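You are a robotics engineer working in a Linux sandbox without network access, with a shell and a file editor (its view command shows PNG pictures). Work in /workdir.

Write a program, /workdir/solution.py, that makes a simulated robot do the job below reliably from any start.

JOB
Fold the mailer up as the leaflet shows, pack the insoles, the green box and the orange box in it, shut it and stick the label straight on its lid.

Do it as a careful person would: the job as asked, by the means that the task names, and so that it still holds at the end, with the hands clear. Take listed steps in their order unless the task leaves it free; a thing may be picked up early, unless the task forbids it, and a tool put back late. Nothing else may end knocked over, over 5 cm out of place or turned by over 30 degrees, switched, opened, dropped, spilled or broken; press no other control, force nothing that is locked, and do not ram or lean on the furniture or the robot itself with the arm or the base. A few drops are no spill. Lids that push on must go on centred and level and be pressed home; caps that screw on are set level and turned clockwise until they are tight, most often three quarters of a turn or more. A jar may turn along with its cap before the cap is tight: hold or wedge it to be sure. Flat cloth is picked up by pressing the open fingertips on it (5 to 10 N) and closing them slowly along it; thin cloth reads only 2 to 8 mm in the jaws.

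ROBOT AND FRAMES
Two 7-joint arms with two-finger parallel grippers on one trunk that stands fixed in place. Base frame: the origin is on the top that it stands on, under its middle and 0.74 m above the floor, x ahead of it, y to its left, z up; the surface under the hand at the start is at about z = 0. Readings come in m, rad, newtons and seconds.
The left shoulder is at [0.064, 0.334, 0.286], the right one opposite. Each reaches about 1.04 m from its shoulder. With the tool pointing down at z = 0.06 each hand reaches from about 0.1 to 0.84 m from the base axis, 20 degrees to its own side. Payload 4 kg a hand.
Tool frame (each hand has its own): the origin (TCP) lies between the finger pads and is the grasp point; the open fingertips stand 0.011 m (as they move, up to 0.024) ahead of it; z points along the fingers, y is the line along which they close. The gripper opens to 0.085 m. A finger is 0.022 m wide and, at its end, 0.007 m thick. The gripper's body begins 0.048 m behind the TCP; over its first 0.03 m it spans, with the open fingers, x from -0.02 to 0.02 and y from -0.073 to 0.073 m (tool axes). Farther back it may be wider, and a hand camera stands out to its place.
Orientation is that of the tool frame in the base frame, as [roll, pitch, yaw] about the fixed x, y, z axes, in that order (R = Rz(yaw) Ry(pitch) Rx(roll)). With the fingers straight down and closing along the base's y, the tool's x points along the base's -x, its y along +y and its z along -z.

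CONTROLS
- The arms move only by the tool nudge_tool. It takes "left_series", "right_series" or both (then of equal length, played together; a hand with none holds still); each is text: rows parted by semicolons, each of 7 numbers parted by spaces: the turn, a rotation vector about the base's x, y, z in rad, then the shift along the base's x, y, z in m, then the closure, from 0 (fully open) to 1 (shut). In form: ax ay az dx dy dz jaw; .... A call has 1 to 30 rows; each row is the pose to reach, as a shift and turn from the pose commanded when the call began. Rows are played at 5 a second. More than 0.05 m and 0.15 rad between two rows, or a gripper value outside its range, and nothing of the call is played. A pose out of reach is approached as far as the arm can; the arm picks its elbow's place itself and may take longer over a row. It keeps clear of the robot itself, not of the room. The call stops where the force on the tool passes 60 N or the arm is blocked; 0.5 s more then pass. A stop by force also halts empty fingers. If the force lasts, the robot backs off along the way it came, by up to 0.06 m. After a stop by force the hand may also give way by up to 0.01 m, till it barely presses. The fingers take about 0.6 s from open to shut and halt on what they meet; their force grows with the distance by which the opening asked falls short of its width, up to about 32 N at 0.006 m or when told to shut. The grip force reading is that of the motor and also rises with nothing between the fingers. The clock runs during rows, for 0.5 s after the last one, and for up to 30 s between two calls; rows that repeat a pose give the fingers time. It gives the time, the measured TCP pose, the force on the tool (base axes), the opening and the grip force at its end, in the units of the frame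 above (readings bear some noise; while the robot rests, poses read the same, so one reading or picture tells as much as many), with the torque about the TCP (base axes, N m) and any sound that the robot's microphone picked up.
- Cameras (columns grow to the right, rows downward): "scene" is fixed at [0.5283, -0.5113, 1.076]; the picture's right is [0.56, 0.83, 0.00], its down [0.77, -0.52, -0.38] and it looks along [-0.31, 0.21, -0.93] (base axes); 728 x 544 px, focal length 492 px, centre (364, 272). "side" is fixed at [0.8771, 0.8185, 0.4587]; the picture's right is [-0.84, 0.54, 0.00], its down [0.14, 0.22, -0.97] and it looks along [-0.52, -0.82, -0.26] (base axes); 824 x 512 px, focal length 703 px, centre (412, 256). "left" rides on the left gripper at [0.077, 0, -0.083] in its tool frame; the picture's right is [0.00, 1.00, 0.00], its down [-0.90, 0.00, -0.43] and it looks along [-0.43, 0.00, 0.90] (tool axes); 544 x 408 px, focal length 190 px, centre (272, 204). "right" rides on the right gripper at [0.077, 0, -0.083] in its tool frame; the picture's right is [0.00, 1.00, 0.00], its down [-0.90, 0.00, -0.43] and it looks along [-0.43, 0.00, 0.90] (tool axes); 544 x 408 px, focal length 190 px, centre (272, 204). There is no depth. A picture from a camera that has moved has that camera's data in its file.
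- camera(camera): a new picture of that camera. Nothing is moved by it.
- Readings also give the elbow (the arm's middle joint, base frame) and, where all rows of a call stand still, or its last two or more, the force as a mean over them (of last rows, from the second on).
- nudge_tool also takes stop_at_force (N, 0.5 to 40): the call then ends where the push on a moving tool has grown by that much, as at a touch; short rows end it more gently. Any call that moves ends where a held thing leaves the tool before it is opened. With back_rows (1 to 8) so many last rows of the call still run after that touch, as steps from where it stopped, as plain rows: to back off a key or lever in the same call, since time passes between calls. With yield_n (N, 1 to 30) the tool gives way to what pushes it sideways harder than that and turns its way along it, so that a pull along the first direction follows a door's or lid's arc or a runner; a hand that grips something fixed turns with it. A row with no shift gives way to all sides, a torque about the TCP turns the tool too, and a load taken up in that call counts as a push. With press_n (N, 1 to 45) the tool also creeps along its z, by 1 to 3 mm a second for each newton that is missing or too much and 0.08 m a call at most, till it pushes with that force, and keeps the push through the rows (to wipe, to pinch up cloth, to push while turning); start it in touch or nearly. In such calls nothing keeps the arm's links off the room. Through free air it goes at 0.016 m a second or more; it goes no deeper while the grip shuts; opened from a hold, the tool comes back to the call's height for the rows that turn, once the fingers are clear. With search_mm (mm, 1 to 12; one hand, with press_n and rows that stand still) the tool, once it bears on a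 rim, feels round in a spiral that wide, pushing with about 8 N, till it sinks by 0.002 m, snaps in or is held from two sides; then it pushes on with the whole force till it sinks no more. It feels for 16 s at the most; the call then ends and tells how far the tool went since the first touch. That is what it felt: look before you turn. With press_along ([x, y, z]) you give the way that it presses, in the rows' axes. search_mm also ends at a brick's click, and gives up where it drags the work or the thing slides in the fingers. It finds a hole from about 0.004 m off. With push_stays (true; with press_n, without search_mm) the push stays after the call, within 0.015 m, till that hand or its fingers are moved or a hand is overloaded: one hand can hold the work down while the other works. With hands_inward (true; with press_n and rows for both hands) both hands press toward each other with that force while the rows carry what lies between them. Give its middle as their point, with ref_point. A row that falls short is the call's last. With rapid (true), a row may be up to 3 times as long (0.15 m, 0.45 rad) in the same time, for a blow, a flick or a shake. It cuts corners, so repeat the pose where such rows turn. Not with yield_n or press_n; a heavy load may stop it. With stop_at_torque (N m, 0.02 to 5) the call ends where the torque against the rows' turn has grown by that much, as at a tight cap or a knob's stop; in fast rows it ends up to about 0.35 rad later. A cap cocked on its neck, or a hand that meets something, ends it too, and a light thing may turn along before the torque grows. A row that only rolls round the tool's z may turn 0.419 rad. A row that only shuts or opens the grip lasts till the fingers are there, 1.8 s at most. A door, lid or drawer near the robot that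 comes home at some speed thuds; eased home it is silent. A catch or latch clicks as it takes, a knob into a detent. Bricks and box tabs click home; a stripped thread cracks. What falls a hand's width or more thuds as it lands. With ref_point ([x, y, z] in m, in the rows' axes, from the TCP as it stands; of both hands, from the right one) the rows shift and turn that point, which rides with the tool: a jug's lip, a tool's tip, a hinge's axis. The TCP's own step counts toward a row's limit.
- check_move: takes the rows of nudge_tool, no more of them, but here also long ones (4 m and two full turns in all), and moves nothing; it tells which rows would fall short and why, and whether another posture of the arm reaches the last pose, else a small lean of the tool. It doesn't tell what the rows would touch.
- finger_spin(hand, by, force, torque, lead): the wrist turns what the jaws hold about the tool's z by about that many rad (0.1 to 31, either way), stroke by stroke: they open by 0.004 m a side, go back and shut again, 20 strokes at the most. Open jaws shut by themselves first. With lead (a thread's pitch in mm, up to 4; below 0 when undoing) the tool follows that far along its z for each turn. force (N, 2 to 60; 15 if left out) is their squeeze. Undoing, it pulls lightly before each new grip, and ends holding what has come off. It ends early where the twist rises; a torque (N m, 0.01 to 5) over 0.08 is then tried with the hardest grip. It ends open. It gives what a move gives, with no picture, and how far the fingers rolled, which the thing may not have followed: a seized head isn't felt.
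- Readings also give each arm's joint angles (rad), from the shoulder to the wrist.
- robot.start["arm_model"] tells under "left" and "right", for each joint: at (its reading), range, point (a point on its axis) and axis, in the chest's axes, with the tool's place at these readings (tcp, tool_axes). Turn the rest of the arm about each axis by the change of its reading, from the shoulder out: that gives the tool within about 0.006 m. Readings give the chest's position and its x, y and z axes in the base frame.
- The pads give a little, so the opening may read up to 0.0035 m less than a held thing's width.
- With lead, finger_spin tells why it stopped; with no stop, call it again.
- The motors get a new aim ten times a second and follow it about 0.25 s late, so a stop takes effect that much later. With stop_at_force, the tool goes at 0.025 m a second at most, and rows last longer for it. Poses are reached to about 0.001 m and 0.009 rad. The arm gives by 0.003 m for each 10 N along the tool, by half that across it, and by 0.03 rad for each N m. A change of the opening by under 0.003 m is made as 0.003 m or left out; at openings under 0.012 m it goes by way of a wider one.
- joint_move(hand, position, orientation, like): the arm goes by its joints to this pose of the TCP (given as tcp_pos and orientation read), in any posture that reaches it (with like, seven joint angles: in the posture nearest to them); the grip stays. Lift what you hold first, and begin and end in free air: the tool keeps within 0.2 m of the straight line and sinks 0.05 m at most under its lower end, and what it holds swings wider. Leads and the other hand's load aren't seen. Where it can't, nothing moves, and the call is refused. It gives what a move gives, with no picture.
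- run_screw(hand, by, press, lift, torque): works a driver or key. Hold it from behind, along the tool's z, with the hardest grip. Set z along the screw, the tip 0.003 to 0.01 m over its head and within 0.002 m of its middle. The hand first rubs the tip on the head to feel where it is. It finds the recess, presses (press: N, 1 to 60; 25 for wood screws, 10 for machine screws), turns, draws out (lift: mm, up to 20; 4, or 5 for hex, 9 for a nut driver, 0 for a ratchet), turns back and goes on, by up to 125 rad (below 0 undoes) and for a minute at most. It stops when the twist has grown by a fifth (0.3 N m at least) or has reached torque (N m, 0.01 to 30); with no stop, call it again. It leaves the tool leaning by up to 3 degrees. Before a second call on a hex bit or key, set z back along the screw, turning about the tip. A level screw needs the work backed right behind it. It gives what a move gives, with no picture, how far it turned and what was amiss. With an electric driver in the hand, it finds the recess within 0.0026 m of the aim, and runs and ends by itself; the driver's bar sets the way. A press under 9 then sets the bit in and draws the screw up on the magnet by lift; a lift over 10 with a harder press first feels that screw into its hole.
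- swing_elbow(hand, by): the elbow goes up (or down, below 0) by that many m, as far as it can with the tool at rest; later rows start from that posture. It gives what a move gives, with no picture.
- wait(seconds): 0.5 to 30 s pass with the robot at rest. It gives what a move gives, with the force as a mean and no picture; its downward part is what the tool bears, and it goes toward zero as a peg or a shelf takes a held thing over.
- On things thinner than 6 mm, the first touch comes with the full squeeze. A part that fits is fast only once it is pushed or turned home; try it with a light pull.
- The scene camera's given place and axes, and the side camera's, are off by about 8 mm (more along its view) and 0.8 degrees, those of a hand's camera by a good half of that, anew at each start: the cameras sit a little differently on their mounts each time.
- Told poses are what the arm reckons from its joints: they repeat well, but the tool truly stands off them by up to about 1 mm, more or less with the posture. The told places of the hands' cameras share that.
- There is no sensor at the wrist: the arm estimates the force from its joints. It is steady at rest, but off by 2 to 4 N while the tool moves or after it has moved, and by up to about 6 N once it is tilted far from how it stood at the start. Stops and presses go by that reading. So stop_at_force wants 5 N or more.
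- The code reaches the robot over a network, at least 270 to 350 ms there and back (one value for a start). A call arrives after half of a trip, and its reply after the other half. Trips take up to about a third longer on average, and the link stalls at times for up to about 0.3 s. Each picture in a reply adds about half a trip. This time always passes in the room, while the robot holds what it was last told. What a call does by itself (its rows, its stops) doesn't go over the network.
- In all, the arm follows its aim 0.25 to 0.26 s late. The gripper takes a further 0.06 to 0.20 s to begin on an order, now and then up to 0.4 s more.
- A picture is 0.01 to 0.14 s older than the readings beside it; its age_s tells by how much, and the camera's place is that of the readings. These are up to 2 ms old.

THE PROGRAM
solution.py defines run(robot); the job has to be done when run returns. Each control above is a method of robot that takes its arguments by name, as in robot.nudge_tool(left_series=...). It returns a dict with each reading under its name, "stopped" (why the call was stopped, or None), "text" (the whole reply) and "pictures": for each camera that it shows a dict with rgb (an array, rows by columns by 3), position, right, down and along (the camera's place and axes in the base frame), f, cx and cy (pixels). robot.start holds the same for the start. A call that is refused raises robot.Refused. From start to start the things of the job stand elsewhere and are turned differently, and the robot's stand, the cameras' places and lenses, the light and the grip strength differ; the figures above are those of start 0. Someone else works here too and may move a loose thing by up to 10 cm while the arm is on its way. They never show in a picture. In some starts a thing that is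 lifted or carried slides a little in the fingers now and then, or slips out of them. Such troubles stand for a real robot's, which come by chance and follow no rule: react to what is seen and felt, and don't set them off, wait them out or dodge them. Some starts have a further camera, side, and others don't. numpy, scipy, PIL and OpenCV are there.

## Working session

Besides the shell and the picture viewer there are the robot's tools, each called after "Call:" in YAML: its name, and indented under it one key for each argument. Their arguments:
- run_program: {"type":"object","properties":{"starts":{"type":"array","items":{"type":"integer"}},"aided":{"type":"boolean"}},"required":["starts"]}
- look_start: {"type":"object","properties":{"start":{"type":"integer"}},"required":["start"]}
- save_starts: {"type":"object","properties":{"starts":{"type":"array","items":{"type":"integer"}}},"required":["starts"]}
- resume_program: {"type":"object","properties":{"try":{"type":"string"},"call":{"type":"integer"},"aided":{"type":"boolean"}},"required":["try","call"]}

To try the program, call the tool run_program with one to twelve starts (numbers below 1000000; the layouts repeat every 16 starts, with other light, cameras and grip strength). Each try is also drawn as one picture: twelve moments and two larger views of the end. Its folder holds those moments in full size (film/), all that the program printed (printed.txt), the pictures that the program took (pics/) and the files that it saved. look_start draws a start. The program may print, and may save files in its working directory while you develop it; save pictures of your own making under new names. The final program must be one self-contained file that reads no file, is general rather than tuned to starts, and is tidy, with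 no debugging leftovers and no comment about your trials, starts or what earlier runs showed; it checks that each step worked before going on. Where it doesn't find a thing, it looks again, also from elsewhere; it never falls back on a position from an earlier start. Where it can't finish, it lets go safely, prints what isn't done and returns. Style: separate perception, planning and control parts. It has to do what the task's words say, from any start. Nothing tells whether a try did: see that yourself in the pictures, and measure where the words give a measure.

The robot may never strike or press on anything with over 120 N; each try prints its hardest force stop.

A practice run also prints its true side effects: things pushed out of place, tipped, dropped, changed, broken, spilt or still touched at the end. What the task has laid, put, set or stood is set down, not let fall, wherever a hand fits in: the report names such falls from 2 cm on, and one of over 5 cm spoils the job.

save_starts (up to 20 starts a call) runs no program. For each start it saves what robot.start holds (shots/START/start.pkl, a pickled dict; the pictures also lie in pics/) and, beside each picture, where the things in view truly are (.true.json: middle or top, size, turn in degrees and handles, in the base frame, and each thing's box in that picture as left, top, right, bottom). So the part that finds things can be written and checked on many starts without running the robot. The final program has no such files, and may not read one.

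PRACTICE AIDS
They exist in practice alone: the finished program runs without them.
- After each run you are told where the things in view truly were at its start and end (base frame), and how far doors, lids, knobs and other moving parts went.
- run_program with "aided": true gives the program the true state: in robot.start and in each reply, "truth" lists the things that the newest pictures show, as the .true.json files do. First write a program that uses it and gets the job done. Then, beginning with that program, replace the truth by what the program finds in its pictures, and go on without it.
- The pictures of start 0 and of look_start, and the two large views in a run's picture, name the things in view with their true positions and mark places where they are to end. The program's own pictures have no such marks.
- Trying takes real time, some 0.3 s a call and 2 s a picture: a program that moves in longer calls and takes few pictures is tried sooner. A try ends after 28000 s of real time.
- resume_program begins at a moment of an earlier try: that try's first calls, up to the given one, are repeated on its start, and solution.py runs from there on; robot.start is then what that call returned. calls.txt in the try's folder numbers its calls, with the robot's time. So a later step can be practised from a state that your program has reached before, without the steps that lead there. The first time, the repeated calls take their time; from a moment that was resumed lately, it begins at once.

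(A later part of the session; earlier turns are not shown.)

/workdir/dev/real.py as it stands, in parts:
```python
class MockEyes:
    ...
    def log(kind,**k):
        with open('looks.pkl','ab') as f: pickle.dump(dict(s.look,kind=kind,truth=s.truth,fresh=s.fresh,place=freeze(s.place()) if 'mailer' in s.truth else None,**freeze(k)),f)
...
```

Call:
run_program:
  starts: [880008,890001,900003,910005,920010,930011,940013,950014,960015]
  aided: true

```text
start 880008: the program ran to its end; ended at 1044 s after 363 calls; force stops 0; side effects: none; picture: runs/087_start880008/film.png
truly, at the start (base frame, m): mailer middle [0.103, 0.165, 0.002], turned -75.0 degrees; insoles middle [0.259, 0.509, 0.017], turned -102.0 degrees; mailer inside top [0.107, 0.166, 0.003], turned -75.0 degrees; green box middle [0.18, 0.526, 0.017], turned -102.0 degrees; orange box middle [0.097, 0.544, 0.017], turned -102.0 degrees; label middle [0.152, -0.126, 0.075], turned -65.0 degrees; mailer leaflet middle [0.482, 0.157, 0.133], turned -100.0 degrees; work t-shirt middle [0.353, 0.832, 0.048], its own corners (two of the hem, then the upper outer ends) [[0.361, 0.738, 0.008], [0.334, 0.842, 0.006], [0.482, 0.751, 0.016], [0.293, 0.763, 0.005]], the middle of its top edge [0.385, 0.942, 0.008], 12% lying open; mailer right lid wing middle [0.282, 0.105, 0.002], turned to 0.0 degrees (shut 90.0, open 0.0); label feeder middle [0.197, -0.105, 0.038], turned -65.0 degrees; mailer right back ear middle [0.207, 0.078, 0.002], turned to 0.0 degrees (shut 90.0, open 0.0); laundry tub middle [0.375, 0.84, 0.043], turned 0.0 degrees; goods board middle [0.185, 0.525, 0.005], turned -102.0 degrees; mailer right inner wall middle [0.153, -0.019, 0.002], turned to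 -0.0 degrees (shut 90.0, open 0.0); mailer tuck flap middle [0.327, 0.225, 0.002], turned to -0.0 degrees (shut 90.0, open 0.0); mailer right wall top middle [0.144, 0.013, 0.002], turned to -0.0 degrees (shut 90.0, open 0.0)
truly, at the end (base frame, m): mailer middle [0.222, 0.155, 0.002], turned 68.0 degrees; insoles middle [0.222, 0.151, 0.011], turned -107.0 degrees; mailer inside top [0.218, 0.156, 0.003], turned 68.0 degrees; green box middle [0.221, 0.152, 0.027], turned 68.0 degrees; label middle [0.222, 0.156, 0.062], turned 68.0 degrees; mailer right wall top middle [0.256, 0.238, 0.063], turned to 86.2 degrees (shut 90.0, open 0.0); mailer right outer wall middle [0.257, 0.241, 0.032], turned to 89.6 degrees (shut 90.0, open 0.0); mailer right lid wing middle [0.251, 0.231, 0.038], turned to 90.8 degrees (shut 90.0, open 0.0); mailer right inner wall middle [0.255, 0.235, 0.033], turned to 93.1 degrees (shut 90.0, open 0.0); mailer left front ear middle [0.214, 0.061, 0.031], turned to 89.4 degrees (shut 90.0, open 0.0); mailer left wall top middle [0.188, 0.071, 0.063], turned to 85.4 degrees (shut 90.0, open 0.0); mailer right front ear middle [0.282, 0.227, 0.031], turned to 89.5 degrees (shut 90.0, open 0.0); mailer right back ear middle [0.231, 0.248, 0.03], turned to 89.5 degrees (shut 90.0, open 0.0); mailer left lid wing middle [0.189, 0.08, 0.038], turned to 91.5 degrees (shut 90.0, open 0.0); mailer left outer wall middle [0.186, 0.068, 0.032], turned to 89.6 degrees (shut 90.0, open 0.0); mailer left inner wall middle [0.189, 0.075, 0.033], turned to 93.9 degrees (shut 90.0, open 0.0)
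truly, parts that move: mailer right lid wing turns from 90 (shut) to 0 (open) degrees: 0 at the start, -22.3 to 158.3 on the way, 90.8 at the end; mailer right back ear turns from 90 (shut) to 0 (open) degrees: 0 at the start, -34.4 to 161.6 on the way, 89.5 at the end; mailer right inner wall turns from 90 (shut) to 0 (open) degrees: -0 at the start, -0 to 114.7 on the way, 93.1 at the end; mailer tuck flap turns from 90 (shut) to 0 (open) degrees: -0 at the start, -0 to 137.2 on the way, 88.1 at the end; mailer right wall top turns from 90 (shut) to 0 (open) degrees: -0 at the start, -1 to 98.7 on the way, 86.2 at the end; mailer left lid wing turns from 90 (shut) to 0 (open) degrees: 0 at the start, 0 to 159.2 on the way, 91.5 at the end; mailer lid turns from 90 (shut) to 0 (open) degrees: -0 at the start, -48.9 to 91.5 on the way, 91.5 at the end; mailer right outer wall turns from 90 (shut) to 0 (open) degrees: -0 at the start, -0.1 to 90.5 on the way, 89.6 at the end
  LOOK 20 lift_edge:worker_comes 0.42:45 0.42:45 err -0.3,0.4,0.3
  LOOK 23 hold:hold 0.38:20 0.37:20 err 0.4,0.7,0.0
0:32   ROUTE 105,-164,-105 244,-180,78 100 ends l11 f-4 / l11 straight l-13 f-17 i-6 g-5 o11 eased l7 f-4 i7
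  ROUTE 133,-159,170 244,-180,78 58 ends  / l11 straight l11 f-19 eased l7 f9 i8
1:83   ROUTE 278,-184,87 291,-310,127 37 ends i4 / l6 i7 straight l6 i-24 eased l6 f6 i3
  LOOK 114 present 0.44:34 0.45:34 err 1.0,0.3,-0.1
  LOOK 120 present 0.43:33 0.42:33 err 0.9,0.7,-0.0
  LOOK 127 present 0.45:35 0.45:35 err -0.1,1.1,-0.0
2:145 3:203 4:220   STOP 231 set_down row 4 (left hand): the held thing left the tool; the commanded pose is now the 
While trying to pack the green box: it is not between the fingers
5:261 6:278 7:305 8:321 9:339   held -0.5,-1.3,-1.6  stuck 0.5,0.4,-0.7
10:361 11:363 dict_values(['244,-180,78', '276,-182,86', '291,-310,127', '291,-310,127', '255,-120,103', '255,-120,102', '279,-183,88', '255,-160,110', '245,-152,107', '230,-257,88', '219,-156,113', '384,-173,-80'])
[363] t1044 M(222,155,68) F89 B91 L92 K88 Ef+90 Eb+90 O+90 T+86 I+93 W+91 Ef-89 Eb-89 O-90 T-85 I-94 W-92
minsup 0.38 maxerr [2.  2.  0.7]

start 890001: the program ran to its end; ended at 722 s after 295 calls; force stops 0; side effects: none; picture: runs/087_start890001/film.png
truly, at the start (base frame, m): mailer middle [0.157, -0.172, 0.002], turned 106.0 degrees; insoles middle [0.182, -0.628, 0.017], turned -173.0 degrees; mailer inside top [0.153, -0.173, 0.003], turned 106.0 degrees; green box middle [0.173, -0.548, 0.017], turned -173.0 degrees; orange box middle [0.163, -0.463, 0.017], turned -173.0 degrees; label middle [0.107, 0.163, 0.075], turned 62.0 degrees; work t-shirt middle [-0.102, -0.782, 0.048], its own corners (two of the hem, then the upper outer ends) [[-0.111, -0.688, 0.008], [-0.083, -0.792, 0.006], [-0.231, -0.701, 0.016], [-0.043, -0.713, 0.005]], the middle of its top edge [-0.135, -0.892, 0.008], 12% lying open; laundry tub middle [-0.125, -0.79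, 0.043], turned -180.0 degrees; mailer right front ear middle [0.201, -0.043, 0.002], turned to -0.0 degrees (shut 90.0, open 0.0); mailer front wall middle [0.233, -0.15, 0.002], turned to 0.0 degrees (shut 90.0, open 0.0); goods board middle [0.173, -0.553, 0.005], turned -173.0 degrees; mailer right outer wall middle [0.122, -0.053, 0.002], turned to -0.0 degrees (shut 90.0, open 0.0); mailer right wall top middle [0.113, -0.021, 0.002], turned to -0.0 degrees (shut 90.0, open 0.0); mailer right inner wall middle [0.103, 0.011, 0.002], turned to -0.0 degrees (shut 90.0, open 0.0); mailer left front ear middle [0.263, -0.257, 0.002], turned to -0.0 degrees (shut 90.0, open 0.0); mailer right back ear middle [0.051, -0.087, 0.002], turned to 0.0 degrees (shut 90.0, open 0.0)
truly, at the end (base frame, m): mailer middle [0.254, -0.147, 0.002], turned 99.0 degrees; insoles middle [0.255, -0.151, 0.011], turned -75.0 degrees; mailer inside top [0.25, -0.147, 0.003], turned 99.0 degrees; green box middle [0.254, -0.148, 0.027], turned -82.0 degrees; orange box middle [0.253, -0.147, 0.043], turned -81.0 degrees; label middle [0.255, -0.148, 0.062], turned 100.0 degrees; mailer left wall top middle [0.268, -0.236, 0.063], turned to 85.0 degrees (shut 90.0, open 0.0); mailer left outer wall middle [0.269, -0.239, 0.032], turned to 89.6 degrees (shut 90.0, open 0.0); mailer left lid wing middle [0.265, -0.227, 0.038], turned to 91.0 degrees (shut 90.0, open 0.0); mailer left inner wall middle [0.267, -0.232, 0.033], turned to 94.3 degrees (shut 90.0, open 0.0); mailer right front ear middle [0.267, -0.053, 0.031], turned to 89.4 degrees (shut 90.0, open 0.0); mailer right wall top middle [0.239, -0.058, 0.063], turned to 82.9 degrees (shut 90.0, open 0.0); mailer left front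 ear middle [0.296, -0.231, 0.031], turned to 89.4 degrees (shut 90.0, open 0.0); mailer left back ear middle [0.241, -0.24, 0.03], turned to 89.4 degrees (shut 90.0, open 0.0); mailer right lid wing middle [0.239, -0.067, 0.038], turned to 92.3 degrees (shut 90.0, open 0.0); mailer right outer wall middle [0.239, -0.054, 0.032], turned to 89.6 degrees (shut 90.0, open 0.0)
truly, parts that move: mailer right front ear turns from 90 (shut) to 0 (open) degrees: -0 at the start, -24.7 to 165.4 on the way, 89.4 at the end; mailer front wall turns from 90 (shut) to 0 (open) degrees: 0 at the start, 0 to 145.3 on the way, 89.2 at the end; mailer right outer wall turns from 90 (shut) to 0 (open) degrees: -0 at the start, -0 to 90.6 on the way, 89.6 at the end; mailer right wall top turns from 90 (shut) to 0 (open) degrees: -0 at the start, -0 to 98.5 on the way, 82.9 at the end; mailer right inner wall turns from 90 (shut) to 0 (open) degrees: -0 at the start, -0 to 116.8 on the way, 96.3 at the end; mailer left front ear turns from 90 (shut) to 0 (open) degrees: -0 at the start, -24.7 to 164 on the way, 89.4 at the end; mailer right back ear turns from 90 (shut) to 0 (open) degrees: 0 at the start, -14.3 to 160.1 on the way, 89.4 at the end; mailer left inner wall turns from 90 (shut) to 0 (open) degrees: -0 at the start, -0 to 116.5 on the way, 94.3 at the end
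0:23   LOOK 27 bring:comes 0.44:67 0.44:67 err 0.5,-0.6,-0.1
1:57 2:113 3:162 4:179 5:196   STOP 211 set_down row 10 (right hand): the force on the tool changed by as much as was asked; the
6:213 7:240 8:256   LOOK 274 shut:looks 0.66:32 0.67:31 0.43:25 0.44:25 0.42:26 err 0.3,-2.7,-0.6
9:274   held -0.4,-2.4,-1.1  stuck 0.5,-1.4,0.0
10:293 11:295 [295] t721 M(254,-147,99) F89 B91 L92 K88 Ef+89 Eb+89 O+90 T+83 I+96 W+92 Ef-89 Eb-89 O-90 T-85 I-94 W-91
minsup 0.44 maxerr [1.6 2.7 0.8]

start 900003: the program ran to its end; ended at 667 s after 281 calls; force stops 0; side effects: none; picture: runs/087_start900003/film.png
truly, at the start (base frame, m): mailer middle [0.228, -0.204, 0.002], turned 115.0 degrees; insoles middle [0.217, -0.56, 0.017], turned 1.0 degrees; mailer inside top [0.224, -0.206, 0.003], turned 115.0 degrees; green box middle [0.218, -0.641, 0.017], turned 1.0 degrees; orange box middle [0.22, -0.726, 0.017], turned 1.0 degrees; label middle [0.202, 0.146, 0.075], turned 61.0 degrees; goods board middle [0.218, -0.636, 0.005], turned 1.0 degrees; mailer front wall middle [0.299, -0.171, 0.002], turned to 0.0 degrees (shut 90.0, open 0.0); work t-shirt middle [-0.052, -0.832, 0.048], its own corners (two of the hem, then the upper outer ends) [[-0.061, -0.738, 0.008], [-0.033, -0.842, 0.006], [-0.181, -0.751, 0.016], [0.007, -0.763, 0.005]], the middle of its top edge [-0.085, -0.942, 0.008], 12% lying open; mailer right front ear middle [0.252, -0.07, 0.002], turned to -0.0 degrees (shut 90.0, open 0.0); mailer left front ear middle [0.345, -0.273, 0.002], turned to -0.0 degrees (shut 90.0, open 0.0); laundry tub middle [-0.075, -0.84, 0.043], turned -180.0 degrees; mailer right outer wall middle [0.176, -0.091, 0.002], turned to -0.0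 degrees (shut 90.0, open 0.0); mailer right wall top middle [0.162, -0.061, 0.002], turned to -0.0 degrees (shut 90.0, open 0.0); mailer left outer wall middle [0.279, -0.317, 0.002], turned to -0.0 degrees (shut 90.0, open 0.0); mailer right inner wall middle [0.148, -0.031, 0.002], turned to -0.0 degrees (shut 90.0, open 0.0)
truly, at the end (base frame, m): mailer middle [0.252, -0.147, 0.002], turned 106.0 degrees; insoles middle [0.252, -0.147, 0.011], turned 110.0 degrees; mailer inside top [0.248, -0.148, 0.003], turned 106.0 degrees; green box middle [0.252, -0.145, 0.027], turned 106.0 degrees; orange box middle [0.251, -0.146, 0.043], turned 107.0 degrees; label middle [0.254, -0.148, 0.062], turned 108.0 degrees; mailer left wall top middle [0.277, -0.233, 0.063], turned to 90.8 degrees (shut 90.0, open 0.0); mailer left outer wall middle [0.278, -0.237, 0.032], turned to 89.5 degrees (shut 90.0, open 0.0); mailer left lid wing middle [0.273, -0.225, 0.038], turned to 91.2 degrees (shut 90.0, open 0.0); mailer left inner wall middle [0.276, -0.23, 0.033], turned to 88.5 degrees (shut 90.0, open 0.0); mailer right front ear middle [0.254, -0.052, 0.031], turned to 89.4 degrees (shut 90.0, open 0.0); mailer right wall top middle [0.227, -0.06, 0.063], turned to 90.9 degrees (shut 90.0, open 0.0); mailer left front ear middle [0.304, -0.225, 0.031], turned to 89.4 degrees (shut 90.0, open 0.0); mailer left back ear middle [0.251, -0.241, 0.03], turned to 89.4 degrees (shut 90.0, open 0.0); mailer right lid wing middle [0.228, -0.069, 0.038], turned to 92.1 degrees (shut 90.0, open 0.0); mailer right outer wall middle [0.226, -0.057, 0.032], turned to 89.5 degrees (shut 90.0, open 0.0)
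truly, parts that move: mailer front wall turns from 90 (shut) to 0 (open) degrees: 0 at the start, 0 to 145.5 on the way, 89.2 at the end; mailer right front ear turns from 90 (shut) to 0 (open) degrees: -0 at the start, -25.2 to 164.8 on the way, 89.4 at the end; mailer left front ear turns from 90 (shut) to 0 (open) degrees: -0 at the start, -25.2 to 166.3 on the way, 89.4 at the end; mailer right outer wall turns from 90 (shut) to 0 (open) degrees: -0 at the start, -0 to 90.5 on the way, 89.5 at the end; mailer right wall top turns from 90 (shut) to 0 (open) degrees: -0 at the start, -0 to 98.8 on the way, 90.9 at the end; mailer left outer wall turns from 90 (shut) to 0 (open) degrees: -0 at the start, -0.1 to 90.5 on the way, 89.5 at the end; mailer right inner wall turns from 90 (shut) to 0 (open) degrees: -0 at the start, -0 to 110.5 on the way, 88.5 at the end; mailer left inner wall turns from 90 (shut) to 0 (open) degrees: -0 at the start, -0 to 110.9 on the way, 88.5 at the end
0:23 1:57 2:101 3:149 4:166 5:183 6:200 7:227 8:243   LOOK 260 shut:looks 0.61:35 0.57:29 0.44:26 0.41:23 0.43:25 err 1.0,-0.3,-0.1 K74/89
9:260   held -1.9,-3.0,-1.9  stuck -0.1,-1.5,0.6
10:279 11:281 [281] t667 M(252,-147,106) F89 B91 L91 K88 Ef+89 Eb+89 O+90 T+91 I+88 W+92 Ef-89 Eb-89 O-90 T-91 I-88 W-91
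minsup 0.47 maxerr [1.4 1.6 0.7]

start 910005: the program ran to its end; ended at 667 s after 281 calls; force stops 0; side effects: none; picture: runs/087_start910005/film.png
truly, at the start (base frame, m): mailer middle [0.187, -0.134, 0.002], turned 55.0 degrees; insoles middle [0.249, -0.485, 0.017], turned -14.0 degrees; mailer inside top [0.183, -0.131, 0.003], turned 55.0 degrees; green box middle [0.23, -0.563, 0.017], turned -14.0 degrees; orange box middle [0.21, -0.645, 0.017], turned -14.0 degrees; label middle [0.2, 0.146, 0.075], turned 88.0 degrees; goods board middle [0.231, -0.558, 0.005], turned -14.0 degrees; mailer right front ear middle [0.315, -0.088, 0.002], turned to -0.0 degrees (shut 90.0, open 0.0); mailer right inner wall middle [0.297, 0.022, 0.002], turned to -0.0 degrees (shut 90.0, open 0.0); mailer right wall top middle [0.278, -0.005, 0.002], turned to -0.0 degrees (shut 90.0, open 0.0); mailer right outer wall middle [0.259, -0.033, 0.002], turned to -0.0 degrees (shut 90.0, open 0.0)
truly, at the end (base frame, m): mailer middle [0.252, -0.146, 0.002], turned 106.0 degrees; insoles middle [0.252, -0.147, 0.011], turned 110.0 degrees; mailer inside top [0.248, -0.147, 0.003], turned 106.0 degrees; green box middle [0.252, -0.146, 0.027], turned 106.0 degrees; orange box middle [0.252, -0.148, 0.043], turned 106.0 degrees; label middle [0.254, -0.147, 0.062], turned 106.0 degrees; mailer left wall top middle [0.277, -0.233, 0.063], turned to 86.6 degrees (shut 90.0, open 0.0); mailer left outer wall middle [0.277, -0.236, 0.032], turned to 89.6 degrees (shut 90.0, open 0.0); mailer left lid wing middle [0.273, -0.225, 0.038], turned to 90.8 degrees (shut 90.0, open 0.0); mailer left inner wall middle [0.275, -0.229, 0.033],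 turned to 92.7 degrees (shut 90.0, open 0.0); mailer right front ear middle [0.255, -0.052, 0.031], turned to 89.4 degrees (shut 90.0, open 0.0); mailer left front ear middle [0.303, -0.225, 0.031], turned to 89.4 degrees (shut 90.0, open 0.0); mailer right wall top middle [0.228, -0.059, 0.063], turned to 82.7 degrees (shut 90.0, open 0.0); mailer left back ear middle [0.25, -0.24, 0.03], turned to 89.4 degrees (shut 90.0, open 0.0); mailer right lid wing middle [0.228, -0.068, 0.038], turned to 91.9 degrees (shut 90.0, open 0.0); mailer right inner wall middle [0.229, -0.063, 0.034], turned to 96.5 degrees (shut 90.0, open 0.0)
truly, parts that move: mailer right front ear turns from 90 (shut) to 0 (open) degrees: -0 at the start, -24.5 to 164.2 on the way, 89.4 at the end; mailer right inner wall turns from 90 (shut) to 0 (open) degrees: -0 at the start, -0 to 117.1 on the way, 96.5 at the end; mailer right wall top turns from 90 (shut) to 0 (open) degrees: -0 at the start, -0 to 98.9 on the way, 82.7 at the end; mailer right outer wall turns from 90 (shut) to 0 (open) degrees: -0 at the start, -0 to 90.5 on the way, 89.6 at the end; mailer left front ear turns from 90 (shut) to 0 (open) degrees: -0 at the start, -24.5 to 164.6 on the way, 89.4 at the end; mailer front wall turns from 90 (shut) to 0 (open) degrees: 0 at the start, 0 to 145.2 on the way, 89.2 at the end; mailer left inner wall turns from 90 (shut) to 0 (open) degrees: -0 at the start, -0 to 113.5 on the way, 92.7 at the end; mailer left wall top turns from 90 (shut) to 0 (open) degrees: -0 at the start, -1 to 99 on the way, 86.6 at the end
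0:23 1:58   LOOK 87 fold_ears:roll.looks 0.42:35 0.42:35 0.41:35 err 0.6,0.6,-0.2
2:103 3:149 4:166 5:183 6:200 7:227 8:243   LOOK 260 shut:looks 0.66:31 0.65:33 0.41:26 0.43:26 0.43:27 err 0.0,-0.4,-0.4 L85/91
9:260   LOOK 269 stick_label:other_looks 0.64:56 err -2.1,-2.7,-0.0
  held 0.1,-0.7,-1.9  stuck 0.8,0.5,-0.1
10:279 11:281 [281] t666 M(252,-146,106) F89 B91 L91 K88 Ef+89 Eb+89 O+90 T+83 I+96 W+92 Ef-89 Eb-89 O-90 T-87 I-93 W-91
minsup 0.42 maxerr [2.1 2.7 0.8]

start 920010: the program ran to its end; ended at 690 s after 282 calls; force stops 0; side effects: none; picture: runs/087_start920010/film.png
truly, at the start (base frame, m): mailer middle [0.211, -0.173, 0.002], turned 65.0 degrees; insoles middle [0.039, -0.554, 0.017], turned 93.0 degrees; mailer inside top [0.207, -0.171, 0.003], turned 65.0 degrees; green box middle [0.119, -0.55, 0.017], turned 93.0 degrees; orange box middle [0.204, -0.546, 0.017], turned 93.0 degrees; label middle [0.179, 0.145, 0.075], turned 99.0 degrees; work t-shirt middle [-0.052, -0.832, 0.048], its own corners (two of the hem, then the upper outer ends) [[-0.061, -0.738, 0.008], [-0.033, -0.842, 0.006], [-0.181, -0.751, 0.016], [0.007, -0.763, 0.005]], the middle of its top edge [-0.085, -0.942, 0.008], 12% lying open; mailer right inner wall middle [0.291, 0.001, 0.002], turned to -0.0 degrees (shut 90.0, open 0.0); mailer right front ear middle [0.328, -0.104, 0.002], turned to -0.0 degrees (shut 90.0, open 0.0); mailer right wall top middle [0.277, -0.029, 0.002], turned to -0.0 degrees (shut 90.0, open 0.0); mailer right outer wall middle [0.263, -0.06, 0.002], turned to -0.0 degrees (shut 90.0, open 0.0); laundry tub middle [-0.075, -0.84, 0.043], turned -180.0 degrees; mailer right back ear middle [0.187, -0.039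, 0.002], turned to 0.0 degrees (shut 90.0, open 0.0); mailer front wall middle [0.283, -0.206, 0.002], turned to 0.0 degrees (shut 90.0, open 0.0); mailer right lid wing middle [0.112, -0.013, 0.002], turned to 0.0 degrees (shut 90.0, open 0.0); mailer back wall middle [0.139, -0.14, 0.002], turned to -0.0 degrees (shut 90.0, open 0.0)
truly, at the end (base frame, m): mailer middle [0.254, -0.144, 0.002], turned 105.0 degrees; insoles middle [0.254, -0.144, 0.011], turned -70.0 degrees; mailer inside top [0.25, -0.145, 0.003], turned 105.0 degrees; green box middle [0.253, -0.142, 0.027], turned -75.0 degrees; orange box middle [0.24, -0.146, 0.043], turned -75.0 degrees; label middle [0.256, -0.142, 0.062], turned 104.0 degrees; mailer left wall top middle [0.278, -0.231, 0.063], turned to 89.5 degrees (shut 90.0, open 0.0); mailer left outer wall middle [0.279, -0.234, 0.032], turned to 89.5 degrees (shut 90.0, open 0.0); mailer right wall top middle [0.23, -0.057, 0.063], turned to 84.7 degrees (shut 90.0, open 0.0); mailer right front ear middle [0.258, -0.05, 0.031], turned to 89.4 degrees (shut 90.0, open 0.0); mailer left lid wing middle [0.274, -0.223, 0.038], turned to 90.7 degrees (shut 90.0, open 0.0); mailer left inner wall middle [0.277, -0.227, 0.033], turned to 89.8 degrees (shut 90.0, open 0.0); mailer left front ear middle [0.305, -0.224, 0.031], turned to 89.4 degrees (shut 90.0, open 0.0); mailer left back ear middle [0.252, -0.238, 0.03], turned to 89.4 degrees (shut 90.0, open 0.0); mailer right lid wing middle [0.231, -0.066, 0.038], turned to 90.6 degrees (shut 90.0, open 0.0); mailer right outer wall middle [0.23, -0.054, 0.032], turned to 89.6 degrees (shut 90.0, open 0.0)
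truly, parts that move: mailer right inner wall turns from 90 (shut) to 0 (open) degrees: -0 at the start, -0 to 115.3 on the way, 94.5 at the end; mailer right front ear turns from 90 (shut) to 0 (open) degrees: -0 at the start, -25.6 to 161.2 on the way, 89.4 at the end; mailer right wall top turns from 90 (shut) to 0 (open) degrees: -0 at the start, -0 to 98.5 on the way, 84.7 at the end; mailer right outer wall turns from 90 (shut) to 0 (open) degrees: -0 at the start, -0 to 90.5 on the way, 89.6 at the end; mailer right back ear turns from 90 (shut) to 0 (open) degrees: 0 at the start, -15 to 158.9 on the way, 89.4 at the end; mailer front wall turns from 90 (shut) to 0 (open) degrees: 0 at the start, 0 to 145.6 on the way, 89.2 at the end; mailer right lid wing turns from 90 (shut) to 0 (open) degrees: 0 at the start, 0 to 157.8 on the way, 90.6 at the end; mailer back wall turns from 90 (shut) to 0 (open) degrees: -0 at the start, -0 to 150.1 on the way, 91.2 at the end
0:23 1:57   LOOK 85 fold_ears:roll.looks 0.44:37 0.44:36 0.44:37 err 0.5,1.0,-0.2
2:101 3:149 4:166 5:183 6:200 7:227 8:243 9:261   held 0.7,0.7,-1.8  stuck 3.7,-3.2,-1.4
10:280 11:282 [282] t690 M(254,-144,105) F89 B91 L91 K88 Ef+89 Eb+89 O+90 T+85 I+94 W+91 Ef-89 Eb-89 O-90 T-90 I-90 W-91
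minsup 0.44 maxerr [1.6 2.3 0.9]

start 930011: the program ran to its end; ended at 689 s after 282 calls; force stops 0; side effects: none; picture: runs/087_start930011/film.png
truly, at the start (base frame, m): mailer middle [0.221, -0.19, 0.002], turned 127.0 degrees; insoles middle [0.053, -0.553, 0.017], turned 78.0 degrees; mailer inside top [0.218, -0.193, 0.003], turned 127.0 degrees; green box middle [0.132, -0.57, 0.017], turned 78.0 degrees; orange box middle [0.215, -0.588, 0.017], turned 78.0 degrees; label middle [0.228, 0.147, 0.075], turned 83.0 degrees; work t-shirt middle [-0.052, -0.832, 0.048], its own corners (two of the hem, then the upper outer ends) [[-0.061, -0.738, 0.008], [-0.033, -0.842, 0.006], [-0.181, -0.751, 0.016], [0.007, -0.763, 0.005]], the middle of its top edge [-0.085, -0.942, 0.008], 12% lying open; laundry tub middle [-0.075, -0.84, 0.043], turned -180.0 degrees; mailer front wall middle [0.285, -0.143, 0.002], turned to 0.0 degrees (shut 90.0, open 0.0); mailer right front ear middle [0.217, -0.055, 0.002], turned to -0.0 degrees (shut 90.0, open 0.0); mailer left front ear middle [0.35, -0.233, 0.002], turned to -0.0 degrees (shut 90.0, open 0.0); mailer right outer wall middle [0.147, -0.091, 0.002], turned to -0.0 degrees (shut 90.0, open 0.0); goods board middle [0.127, -0.569, 0.005], turned 78.0 degrees; label feeder middle [0.179, 0.153, 0.038], turned 83.0 degrees; mailer right wall top middle [0.127, -0.063, 0.002], turned to -0.0 degrees (shut 90.0, open 0.0); mailer left outer wall middle [0.295, -0.29, 0.002], turned to -0.0 degrees (shut 90.0, open 0.0)
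truly, at the end (base frame, m): mailer middle [0.254, -0.145, 0.002], turned 105.0 degrees; insoles middle [0.255, -0.146, 0.011], turned -71.0 degrees; mailer inside top [0.251, -0.146, 0.003], turned 105.0 degrees; green box middle [0.255, -0.143, 0.027], turned -76.0 degrees; orange box middle [0.253, -0.145, 0.043], turned 105.0 degrees; label middle [0.257, -0.141, 0.062], turned 104.0 degrees; mailer left wall top middle [0.278, -0.232, 0.063], turned to 89.2 degrees (shut 90.0, open 0.0); mailer left outer wall middle [0.278, -0.235, 0.032], turned to 89.6 degrees (shut 90.0, open 0.0); mailer right wall top middle [0.231, -0.057, 0.063], turned to 85.0 degrees (shut 90.0, open 0.0); mailer right front ear middle [0.258, -0.05, 0.031], turned to 89.4 degrees (shut 90.0, open 0.0); mailer left lid wing middle [0.274, -0.224, 0.038], turned to 90.9 degrees (shut 90.0, open 0.0); mailer left inner wall middle [0.277, -0.228, 0.033], turned to 90.1 degrees (shut 90.0, open 0.0); mailer left front ear middle [0.305, -0.224, 0.031], turned to 89.7 degrees (shut 90.0, open 0.0); mailer left back ear middle [0.251, -0.238, 0.03], turned to 89.9 degrees (shut 90.0, open 0.0); mailer right lid wing middle [0.232, -0.067, 0.038], turned to 91.9 degrees (shut 90.0, open 0.0); mailer right outer wall middle [0.23, -0.054, 0.032], turned to 89.6 degrees (shut 90.0, open 0.0)
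truly, parts that move: mailer front wall turns from 90 (shut) to 0 (open) degrees: 0 at the start, 0 to 144.8 on the way, 89.2 at the end; mailer right front ear turns from 90 (shut) to 0 (open) degrees: -0 at the start, -23.2 to 165.7 on the way, 89.4 at the end; mailer left front ear turns from 90 (shut) to 0 (open) degrees: -0 at the start, -23.2 to 163.5 on the way, 89.7 at the end; mailer right outer wall turns from 90 (shut) to 0 (open) degrees: -0 at the start, -0 to 90.5 on the way, 89.6 at the end; mailer right wall top turns from 90 (shut) to 0 (open) degrees: -0 at the start, -0 to 98.4 on the way, 85 at the end; mailer left outer wall turns from 90 (shut) to 0 (open) degrees: -0 at the start, -0.1 to 90.6 on the way, 89.6 at the end; mailer left inner wall turns from 90 (shut) to 0 (open) degrees: -0 at the start, -0 to 112.2 on the way, 90.1 at the end; mailer left wall top turns from 90 (shut) to 0 (open) degrees: -0 at the start, -1 to 98.9 on the way, 89.2 at the end
0:22   LOOK 26 bring:comes 0.45:69 0.45:69 err 0.8,-0.5,-0.1
1:56 2:102 3:150 4:167 5:184 6:201 7:228 8:244 9:261   held 0.2,0.5,-2.4  stuck 5.4,-4.7,-1.3
10:280 11:282 [282] t688 M(254,-145,105) F89 B91 L92 K88 Ef+89 Eb+89 O+90 T+85 I+94 W+92 Ef-90 Eb-90 O-90 T-89 I-90 W-91
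minsup 0.45 maxerr [2.  1.6 0.4]

start 940013: the program ran to its end; ended at 663 s after 281 calls; force stops 0; side effects: none; picture: runs/087_start940013/film.png
truly, at the start (base frame, m): mailer middle [0.214, -0.193, 0.002], turned 73.0 degrees; insoles middle [0.198, -0.72, 0.017], turned 178.0 degrees; mailer inside top [0.21, -0.192, 0.003], turned 73.0 degrees; green box middle [0.201, -0.64, 0.017], turned 178.0 degrees; orange box middle [0.204, -0.555, 0.017], turned 178.0 degrees; label middle [0.189, 0.149, 0.075], turned 75.0 degrees; goods board middle [0.201, -0.645, 0.005], turned 178.0 degrees; work t-shirt middle [-0.052, -0.832, 0.048], its own corners (two of the hem, then the upper outer ends) [[-0.061, -0.738, 0.008], [-0.033, -0.842, 0.006], [-0.181, -0.751, 0.016], [0.007, -0.763, 0.005]], the middle of its top edge [-0.085, -0.942, 0.008], 12% lying open; mailer right front ear middle [0.321, -0.109, 0.002], turned to -0.0 degrees (shut 90.0, open 0.0); laundry tub middle [-0.075, -0.84, 0.043], turned -180.0 degrees; mailer right inner wall middle [0.269, -0.01, 0.002], turned to -0.0 degrees (shut 90.0, open 0.0); mailer right wall top middle [0.259, -0.042, 0.002], turned to -0.0 degrees (shut 90.0, open 0.0); mailer right outer wall middle [0.25, -0.074, 0.002], turned to -0.0 degrees (shut 90.0, open 0.0)
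truly, at the end (base frame, m): mailer middle [0.253, -0.145, 0.002], turned 105.0 degrees; insoles middle [0.257, -0.146, 0.011], turned -69.0 degrees; mailer inside top [0.249, -0.146, 0.003], turned 105.0 degrees; green box middle [0.256, -0.145, 0.027], turned -75.0 degrees; orange box middle [0.255, -0.144, 0.043], turned -75.0 degrees; label middle [0.253, -0.146, 0.062], turned 105.0 degrees; mailer left wall top middle [0.277, -0.232, 0.063], turned to 89.9 degrees (shut 90.0, open 0.0); mailer left outer wall middle [0.277, -0.235, 0.032], turned to 89.6 degrees (shut 90.0, open 0.0); mailer left lid wing middle [0.273, -0.225, 0.038], turned to 89.6 degrees (shut 90.0, open 0.0); mailer left inner wall middle [0.276, -0.229, 0.033], turned to 89.4 degrees (shut 90.0, open 0.0); mailer right front ear middle [0.256, -0.051, 0.031], turned to 89.4 degrees (shut 90.0, open 0.0); mailer right wall top middle [0.229, -0.058, 0.063], turned to 90.9 degrees (shut 90.0, open 0.0); mailer left front ear middle [0.304, -0.225, 0.031], turned to 89.8 degrees (shut 90.0, open 0.0); mailer left back ear middle [0.25, -0.239, 0.03], turned to 90.0 degrees (shut 90.0, open 0.0); mailer right lid wing middle [0.23, -0.067, 0.038], turned to 91.4 degrees (shut 90.0, open 0.0); mailer right outer wall middle [0.228, -0.055, 0.032], turned to 89.5 degrees (shut 90.0, open 0.0)
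truly, parts that move: mailer right front ear turns from 90 (shut) to 0 (open) degrees: -0 at the start, -25.8 to 168 on the way, 89.4 at the end; mailer right inner wall turns from 90 (shut) to 0 (open) degrees: -0 at the start, -0 to 107.2 on the way, 88.4 at the end; mailer right wall top turns from 90 (shut) to 0 (open) degrees: -0 at the start, -0 to 98.7 on the way, 90.9 at the end; mailer right outer wall turns from 90 (shut) to 0 (open) degrees: -0 at the start, -0 to 90.6 on the way, 89.5 at the end; mailer left front ear turns from 90 (shut) to 0 (open) degrees: -0 at the start, -25.8 to 163.5 on the way, 89.8 at the end; mailer left inner wall turns from 90 (shut) to 0 (open) degrees: -0 at the start, -0 to 111 on the way, 89.4 at the end; mailer left wall top turns from 90 (shut) to 0 (open) degrees: -0 at the start, -0.9 to 97.4 on the way, 89.9 at the end; mailer left outer wall turns from 90 (shut) to 0 (open) degrees: -0 at the start, -0.1 to 90.6 on the way, 89.6 at the end
0:23 1:57 2:102 3:149   LOOK 161 set_down 0.60:47 err 0.5,-2.6,-0.0
4:166   LOOK 178 set_down 0.63:49 err 0.5,-2.6,-0.0
5:183 6:200 7:227 8:243 9:260   held -2.0,-0.8,-1.6  stuck 0.1,-0.0,-0.4
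10:279 11:281 [281] t662 M(253,-145,105) F89 B91 L92 K88 Ef+89 Eb+89 O+90 T+91 I+88 W+91 Ef-90 Eb-90 O-90 T-90 I-89 W-90
minsup 0.47 maxerr [2.  2.6 1. ]

start 950014: the program ran to its end; ended at 676 s after 280 calls; force stops 0; side effects: none; picture: runs/087_start950014/film.png
truly, at the start (base frame, m): mailer middle [0.222, -0.173, 0.002], turned 75.0 degrees; insoles middle [0.076, -0.592, 0.017], turned 94.0 degrees; mailer inside top [0.218, -0.172, 0.003], turned 75.0 degrees; green box middle [0.156, -0.586, 0.017], turned 94.0 degrees; orange box middle [0.241, -0.58, 0.017], turned 94.0 degrees; label middle [0.179, 0.109, 0.075], turned 105.0 degrees; work t-shirt middle [-0.052, -0.832, 0.048], its own corners (two of the hem, then the upper outer ends) [[-0.061, -0.738, 0.008], [-0.033, -0.842, 0.006], [-0.181, -0.751, 0.016], [0.007, -0.763, 0.005]], the middle of its top edge [-0.085, -0.942, 0.008], 12% lying open; laundry tub middle [-0.075, -0.84, 0.043], turned -180.0 degrees; goods board middle [0.151, -0.587, 0.005], turned 94.0 degrees; mailer right front ear middle [0.327, -0.086, 0.002], turned to -0.0 degrees (shut 90.0, open 0.0); mailer right inner wall middle [0.272, 0.011, 0.002], turned to -0.0 degrees (shut 90.0, open 0.0); mailer right wall top middle [0.263, -0.021, 0.002], turned to -0.0 degrees (shut 90.0, open 0.0); mailer front wall middle [0.299, -0.194, 0.002], turned to 0.0 degrees (shut 90.0, open 0.0); mailer right outer wall middle [0.255, -0.054, 0.002], turned to -0.0 degrees (shut 90.0, open 0.0)
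truly, at the end (base frame, m): mailer middle [0.252, -0.144, 0.002], turned 106.0 degrees; insoles middle [0.254, -0.146, 0.011], turned -68.0 degrees; mailer inside top [0.248, -0.145, 0.003], turned 106.0 degrees; green box middle [0.251, -0.141, 0.027], turned -74.0 degrees; orange box middle [0.252, -0.142, 0.043], turned -73.0 degrees; label middle [0.254, -0.143, 0.062], turned 104.0 degrees; mailer left wall top middle [0.277, -0.231, 0.063], turned to 85.2 degrees (shut 90.0, open 0.0); mailer right wall top middle [0.228, -0.057, 0.064], turned to 74.2 degrees (shut 90.0, open 0.0); mailer right front ear middle [0.255, -0.05, 0.031], turned to 89.4 degrees (shut 90.0, open 0.0); mailer left outer wall middle [0.278, -0.234, 0.032], turned to 89.6 degrees (shut 90.0, open 0.0); mailer left lid wing middle [0.273, -0.223, 0.038], turned to 90.7 degrees (shut 90.0, open 0.0); mailer left inner wall middle [0.276, -0.227, 0.033], turned to 94.1 degrees (shut 90.0, open 0.0); mailer left front ear middle [0.304, -0.223, 0.031], turned to 89.7 degrees (shut 90.0, open 0.0); mailer left back ear middle [0.251, -0.238, 0.03], turned to 89.7 degrees (shut 90.0, open 0.0); mailer right lid wing middle [0.229, -0.067, 0.038], turned to 92.3 degrees (shut 90.0, open 0.0); mailer right inner wall middle [0.229, -0.061, 0.035], turned to 104.9 degrees (shut 90.0, open 0.0)
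truly, parts that move: mailer right front ear turns from 90 (shut) to 0 (open) degrees: -0 at the start, -25.2 to 163.3 on the way, 89.4 at the end; mailer right inner wall turns from 90 (shut) to 0 (open) degrees: -0 at the start, -0 to 119.9 on the way, 104.9 at the end; mailer right wall top turns from 90 (shut) to 0 (open) degrees: -0 at the start, -0 to 82.6 on the way, 74.2 at the end; mailer front wall turns from 90 (shut) to 0 (open) degrees: 0 at the start, 0 to 145.5 on the way, 89.2 at the end; mailer right outer wall turns from 90 (shut) to 0 (open) degrees: -0 at the start, -0 to 90.6 on the way, 89.8 at the end; mailer left front ear turns from 90 (shut) to 0 (open) degrees: -0 at the start, -25.2 to 166 on the way, 89.7 at the end; mailer left inner wall turns from 90 (shut) to 0 (open) degrees: -0 at the start, -0 to 115.6 on the way, 94.1 at the end; mailer left wall top turns from 90 (shut) to 0 (open) degrees: -0 at the start, -1 to 98.9 on the way, 85.2 at the end
0:23 1:57 2:102 3:148 4:165 5:182 6:199 7:226 8:242 9:259   held -0.0,0.1,-2.0  stuck 4.8,-3.8,-2.7
10:278 11:280 [280] t675 M(252,-144,106) F89 B91 L91 K88 Ef+89 Eb+90 O+90 T+74 I+105 W+92 Ef-90 Eb-90 O-90 T-85 I-94 W-91
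minsup 0.49 maxerr [2.  2.2 1.2]

start 960015: the program ran to its end; ended at 688 s after 291 calls; force stops 0; side effects: none; picture: runs/087_start960015/film.png
truly, at the start (base frame, m): mailer middle [0.152, -0.175, 0.002], turned 79.0 degrees; insoles middle [-0.008, -0.566, 0.017], turned 87.0 degrees; mailer inside top [0.148, -0.174, 0.003], turned 79.0 degrees; green box middle [0.072, -0.571, 0.017], turned 87.0 degrees; orange box middle [0.157, -0.576, 0.017], turned 87.0 degrees; label middle [0.108, 0.165, 0.075], turned 115.0 degrees; mailer right front ear middle [0.25, -0.081, 0.002], turned to -0.0 degrees (shut 90.0, open 0.0); work t-shirt middle [-0.102, -0.832, 0.048], its own corners (two of the hem, then the upper outer ends) [[-0.111, -0.738, 0.008], [-0.083, -0.842, 0.006], [-0.231, -0.751, 0.016], [-0.043, -0.763, 0.005]], the middle of its top edge [-0.135, -0.942, 0.008], 12% lying open; mailer right inner wall middle [0.189, 0.012, 0.002], turned to -0.0 degrees (shut 90.0, open 0.0); mailer right wall top middle [0.182, -0.02, 0.002], turned to -0.0 degrees (shut 90.0, open 0.0); mailer right outer wall middle [0.176, -0.053, 0.002], turned to -0.0 degrees (shut 90.0, open 0.0); laundry tub middle [-0.125, -0.84, 0.043], turned -180.0 degrees; mailer front wall middle [0.23, -0.19, 0.002], turned to 0.0 degrees (shut 90.0, open 0.0); goods board middle [0.067, -0.571, 0.005], turned 87.0 degrees; mailer right back ear middle [0.097, -0.051, 0.002], turned to 0.0 degrees (shut 90.0, open 0.0); mailer left front ear middle [0.208, -0.299, 0.002], turned to -0.0 degrees (shut 90.0, open 0.0)
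truly, at the end (base frame, m): mailer middle [0.249, -0.147, 0.002], turned 103.0 degrees; insoles middle [0.252, -0.149, 0.011], turned -73.0 degrees; mailer inside top [0.245, -0.148, 0.003], turned 103.0 degrees; green box middle [0.25, -0.147, 0.027], turned -77.0 degrees; orange box middle [0.243, -0.148, 0.043], turned -77.0 degrees; label middle [0.251, -0.147, 0.062], turned 103.0 degrees; mailer left wall top middle [0.27, -0.235, 0.063], turned to 84.4 degrees (shut 90.0, open 0.0); mailer left outer wall middle [0.27, -0.238, 0.032], turned to 89.6 degrees (shut 90.0, open 0.0); mailer left lid wing middle [0.266, -0.227, 0.038], turned to 90.2 degrees (shut 90.0, open 0.0); mailer left inner wall middle [0.269, -0.231, 0.034], turned to 94.9 degrees (shut 90.0, open 0.0); mailer right front ear middle [0.257, -0.053, 0.031], turned to 89.4 degrees (shut 90.0, open 0.0); mailer left front ear middle [0.297, -0.229, 0.031], turned to 89.9 degrees (shut 90.0, open 0.0); mailer right wall top middle [0.229, -0.059, 0.063], turned to 80.9 degrees (shut 90.0, open 0.0); mailer left back ear middle [0.243, -0.241, 0.03], turned to 90.0 degrees (shut 90.0, open 0.0); mailer right lid wing middle [0.23, -0.068, 0.038], turned to 91.3 degrees (shut 90.0, open 0.0); mailer right inner wall middle [0.23, -0.063, 0.034], turned to 98.3 degrees (shut 90.0, open 0.0)
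truly, parts that move: mailer right front ear turns from 90 (shut) to 0 (open) degrees: -0 at the start, -26.3 to 161.9 on the way, 89.4 at the end; mailer right inner wall turns from 90 (shut) to 0 (open) degrees: -0 at the start, -0 to 109.6 on the way, 98.3 at the end; mailer right wall top turns from 90 (shut) to 0 (open) degrees: -0 at the start, -0 to 98.8 on the way, 80.9 at the end; mailer right outer wall turns from 90 (shut) to 0 (open) degrees: -0 at the start, -0 to 90.5 on the way, 89.6 at the end; mailer front wall turns from 90 (shut) to 0 (open) degrees: 0 at the start, 0 to 145.9 on the way, 89.2 at the end; mailer right back ear turns from 90 (shut) to 0 (open) degrees: 0 at the start, -14.6 to 156.5 on the way, 89.4 at the end; mailer left front ear turns from 90 (shut) to 0 (open) degrees: -0 at the start, -26.3 to 164.4 on the way, 89.9 at the end; mailer left inner wall turns from 90 (shut) to 0 (open) degrees: -0 at the start, -0 to 110.3 on the way, 94.9 at the end
0:23 1:57   LOOK 96 fold_ears:roll.looks 0.44:38 0.44:37 0.45:38 err 0.8,-1.2,0.3
2:112 3:159 4:176 5:193 6:210 7:237 8:253 9:270   held -1.6,-1.5,-2.6  stuck 0.7,-0.3,-0.4
10:289 11:291 [291] t688 M(249,-147,103) F89 B91 L92 K88 Ef+89 Eb+89 O+90 T+81 I+98 W+91 Ef-90 Eb-90 O-90 T-84 I-95 W-90
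minsup 0.45 maxerr [2.  1.2 0.8]
```

```bash
cd /workdir && for r in 086_860012 087_950014 087_940013 086_830006; do d=runs/${r/_/_start}; python3 - $d <<'EOF'
import json,sys
L=[json.loads(l) for l in open(sys.argv[1]+'/log.jsonl')]; print(sys.argv[1])
for l in L:
    if 'roll_wall' in l['tag'] and l['call']!='camera':
        T=l.get('truth') or []; T=T.get('things',[]) if isinstance(T,dict) else T; T={t['name']:t for t in T}
        s='right' if l['n']<125 else 'left'; h='left' if s=='right' else 'right'
        print(' ',l['n'],l['tag'],[T.get(f'mailer {s} {n}',{}).get('now') for n in('outer wall','wall top','inner wall')],'w',l[h+'_width'],'F',l[h+'_force'],[x for x in l['text'].split('\n') if 'heard' in x])
EOF
done
```

```text
runs/086_start860012
  100 roll_wall:roll.comes [0.0, 0.6, 22.1] w 0.0 F [-0.3, -1.1, -0.8] []
  101 roll_wall:roll.raise_wall [90.6, 8.9, 33.0] w 0.0 F [0.1, 2.8, -1.2] []
  102 roll_wall:roll.curl [90.5, 80.1, 76.6] w 0.028 F [1.3, 2.9, 4.8] []
  103 roll_wall:roll.pinch [90.4, 60.1, 119.5] w 0.0092 F [1.3, 0.5, 6.0] []
  104 roll_wall:roll.rock_in [90.4, 79.9, 100.4] w 0.0156 F [1.1, 6.1, 12.5] ['heard: click']
  105 roll_wall:roll.release [89.6, 78.4, 100.8] w 0.04 F [1.4, 0.5, -0.9] []
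  106 roll_wall:roll.looks [89.7, 78.2, 100.9] w 0.0852 F [-0.3, 0.4, -2.9] []
  142 roll_wall:roll.comes [0.1, 0.7, 22.7] w 0.0 F [0.5, -0.7, 2.3] []
  143 roll_wall:roll.raise_wall [90.5, 9.8, 34.2] w 0.0 F [0.8, -2.9, 1.3] []
  144 roll_wall:roll.curl [90.5, 99.0, 57.3] w 0.0272 F [1.2, -4.1, 7.5] []
  145 roll_wall:roll.pinch [90.3, 64.2, 115.7] w 0.0092 F [-3.1, -4.0, 12.9] []
  146 roll_wall:roll.rock_in [90.4, 87.8, 92.7] w 0.0156 F [-0.5, -4.0, 22.3] ['heard: click']
  147 roll_wall:roll.release [None, 87.2, None] w 0.04 F [-0.8, -1.5, -0.8] []
  148 roll_wall:roll.looks [89.6, 87.2, None] w 0.0852 F [0.2, 0.8, 0.8] []
runs/087_start950014
  89 roll_wall:roll.comes [0.0, 0.7, 22.5] w 0.0 F [2.0, 1.8, 2.1] []
  90 roll_wall:roll.raise_wall [90.6, 8.9, 33.3] w 0.0 F [1.7, 2.7, 2.0] []
  91 roll_wall:roll.curl [90.0, 82.6, 73.6] w 0.0288 F [2.3, 1.0, 3.0] []
  92 roll_wall:roll.pinch [90.4, 59.7, 119.9] w 0.0092 F [-1.4, 0.5, 4.9] []
  93 roll_wall:roll.rock_in [90.4, 80.1, 100.3] w 0.0156 F [0.8, 4.2, 9.1] ['heard: click']
  94 roll_wall:roll.release [89.6, 78.7, 100.5] w 0.04 F [1.1, 1.0, -2.5] []
  95 roll_wall:roll.looks [89.6, 78.4, 100.8] w 0.0851 F [1.9, -0.8, 1.2] []
  131 roll_wall:roll.comes [0.1, 0.6, 22.1] w 0.0 F [0.3, 0.2, -2.7] []
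  132 roll_wall:roll.raise_wall [90.5, 9.5, 32.1] w 0.0 F [0.7, -3.6, 0.0] []
  133 roll_wall:roll.curl [90.2, 98.9, 57.0] w 0.0283 F [3.5, -1.0, 4.3] []
  134 roll_wall:roll.pinch [90.3, 64.3, 115.6] w 0.0092 F [0.4, 0.1, 10.7] []
  135 roll_wall:roll.rock_in [90.4, 87.0, 93.5] w 0.0156 F [-2.9, -0.2, 19.0] ['heard: click']
  136 roll_wall:roll.release [None, 86.2, 93.1] w 0.04 F [2.1, -0.3, -3.1] []
  137 roll_wall:roll.looks [89.6, 86.2, 93.1] w 0.0849 F [0.9, 1.3, -2.6] []
runs/087_start940013
  89 roll_wall:roll.comes [0.0, 0.5, 21.2] w 0.0 F [-2.7, -2.3, -3.2] []
  90 roll_wall:roll.raise_wall [90.6, 12.6, 35.7] w 0.0 F [-1.9, 4.2, -0.6] []
  91 roll_wall:roll.curl [90.5, 98.7, 54.2] w 0.0296 F [0.2, 3.0, 2.3] []
  92 roll_wall:roll.pinch [90.4, 68.7, 107.2] w 0.0112 F [-3.5, 1.3, 8.0] []
  93 roll_wall:roll.rock_in [90.4, 93.9, 86.5] w 0.016 F [-0.3, 4.4, 10.5] ['heard: click']
  94 roll_wall:roll.release [89.6, 92.9, 86.4] w 0.0396 F [-0.3, -1.2, -2.0] []
  95 roll_wall:roll.looks [89.6, 92.9, 86.4] w 0.0852 F [-1.3, -1.0, -2.0] []
  132 roll_wall:roll.comes [0.1, 0.7, 23.4] w 0.0 F [1.8, -1.6, 2.2] []
  133 roll_wall:roll.raise_wall [90.6, 9.8, 35.0] w 0.0 F [1.0, -6.0, 0.2] []
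  134 roll_wall:roll.curl [90.4, 97.4, 57.8] w 0.0296 F [0.0, 0.1, 3.4] []
  135 roll_wall:roll.pinch [90.3, 69.0, 111.0] w 0.0092 F [0.3, -2.5, 5.9] []
  136 roll_wall:roll.rock_in [90.4, 92.2, 88.2] w 0.0168 F [-1.1, -0.9, 14.8] ['heard: click']
  137 roll_wall:roll.release [None, 91.1, 88.2] w 0.0404 F [-1.3, 0.1, -1.5] []
  138 roll_wall:roll.looks [89.6, 91.1, None] w 0.0852 F [1.3, -0.3, 0.7] []
runs/086_start830006
  98 roll_wall:roll.comes [0.0, 0.7, 21.9] w 0.0 F [1.3, 0.6, -0.6] []
  99 roll_wall:roll.raise_wall [90.6, 11.9, 36.4] w 0.0 F [2.1, 3.3, 2.2] []
  100 roll_wall:roll.curl [90.5, 95.9, 58.4] w 0.0288 F [0.4, 0.5, 4.8] []
  101 roll_wall:roll.pinch [90.4, 59.8, 119.8] w 0.0092 F [0.9, 1.3, 8.1] []
  102 roll_wall:roll.rock_in [90.4, 82.3, 98.1] w 0.0155 F [-0.9, 5.4, 11.8] ['heard: click']
  103 roll_wall:roll.release [89.6, 81.6, 97.7] w 0.04 F [0.0, -0.5, -0.8] []
  104 roll_wall:roll.looks [89.6, 81.6, 97.7] w 0.0853 F [1.7, -1.5, -1.0] []
  141 roll_wall:roll.comes [0.0, 0.7, 22.3] w 0.0 F [-0.2, -1.9, -0.2] []
  142 roll_wall:roll.raise_wall [90.5, 10.6, 35.0] w 0.0 F [1.5, -7.3, 1.9] []
  143 roll_wall:roll.curl [90.5, 99.0, 56.2] w 0.0288 F [-0.8, -3.9, 5.5] []
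  144 roll_wall:roll.pinch [90.4, 65.5, 114.4] w 0.0092 F [-1.1, -5.2, 11.5] []
  145 roll_wall:roll.rock_in [90.4, 88.0, 92.5] w 0.016 F [-2.0, -5.6, 20.3] ['heard: click']
  146 roll_wall:roll.release [None, 87.1, 92.2] w 0.0405 F [-1.5, -2.1, -2.0] []
  147 roll_wall:roll.looks [89.6, 87.1, None] w 0.0853 F [-0.7, -1.1, 0.1] []
```

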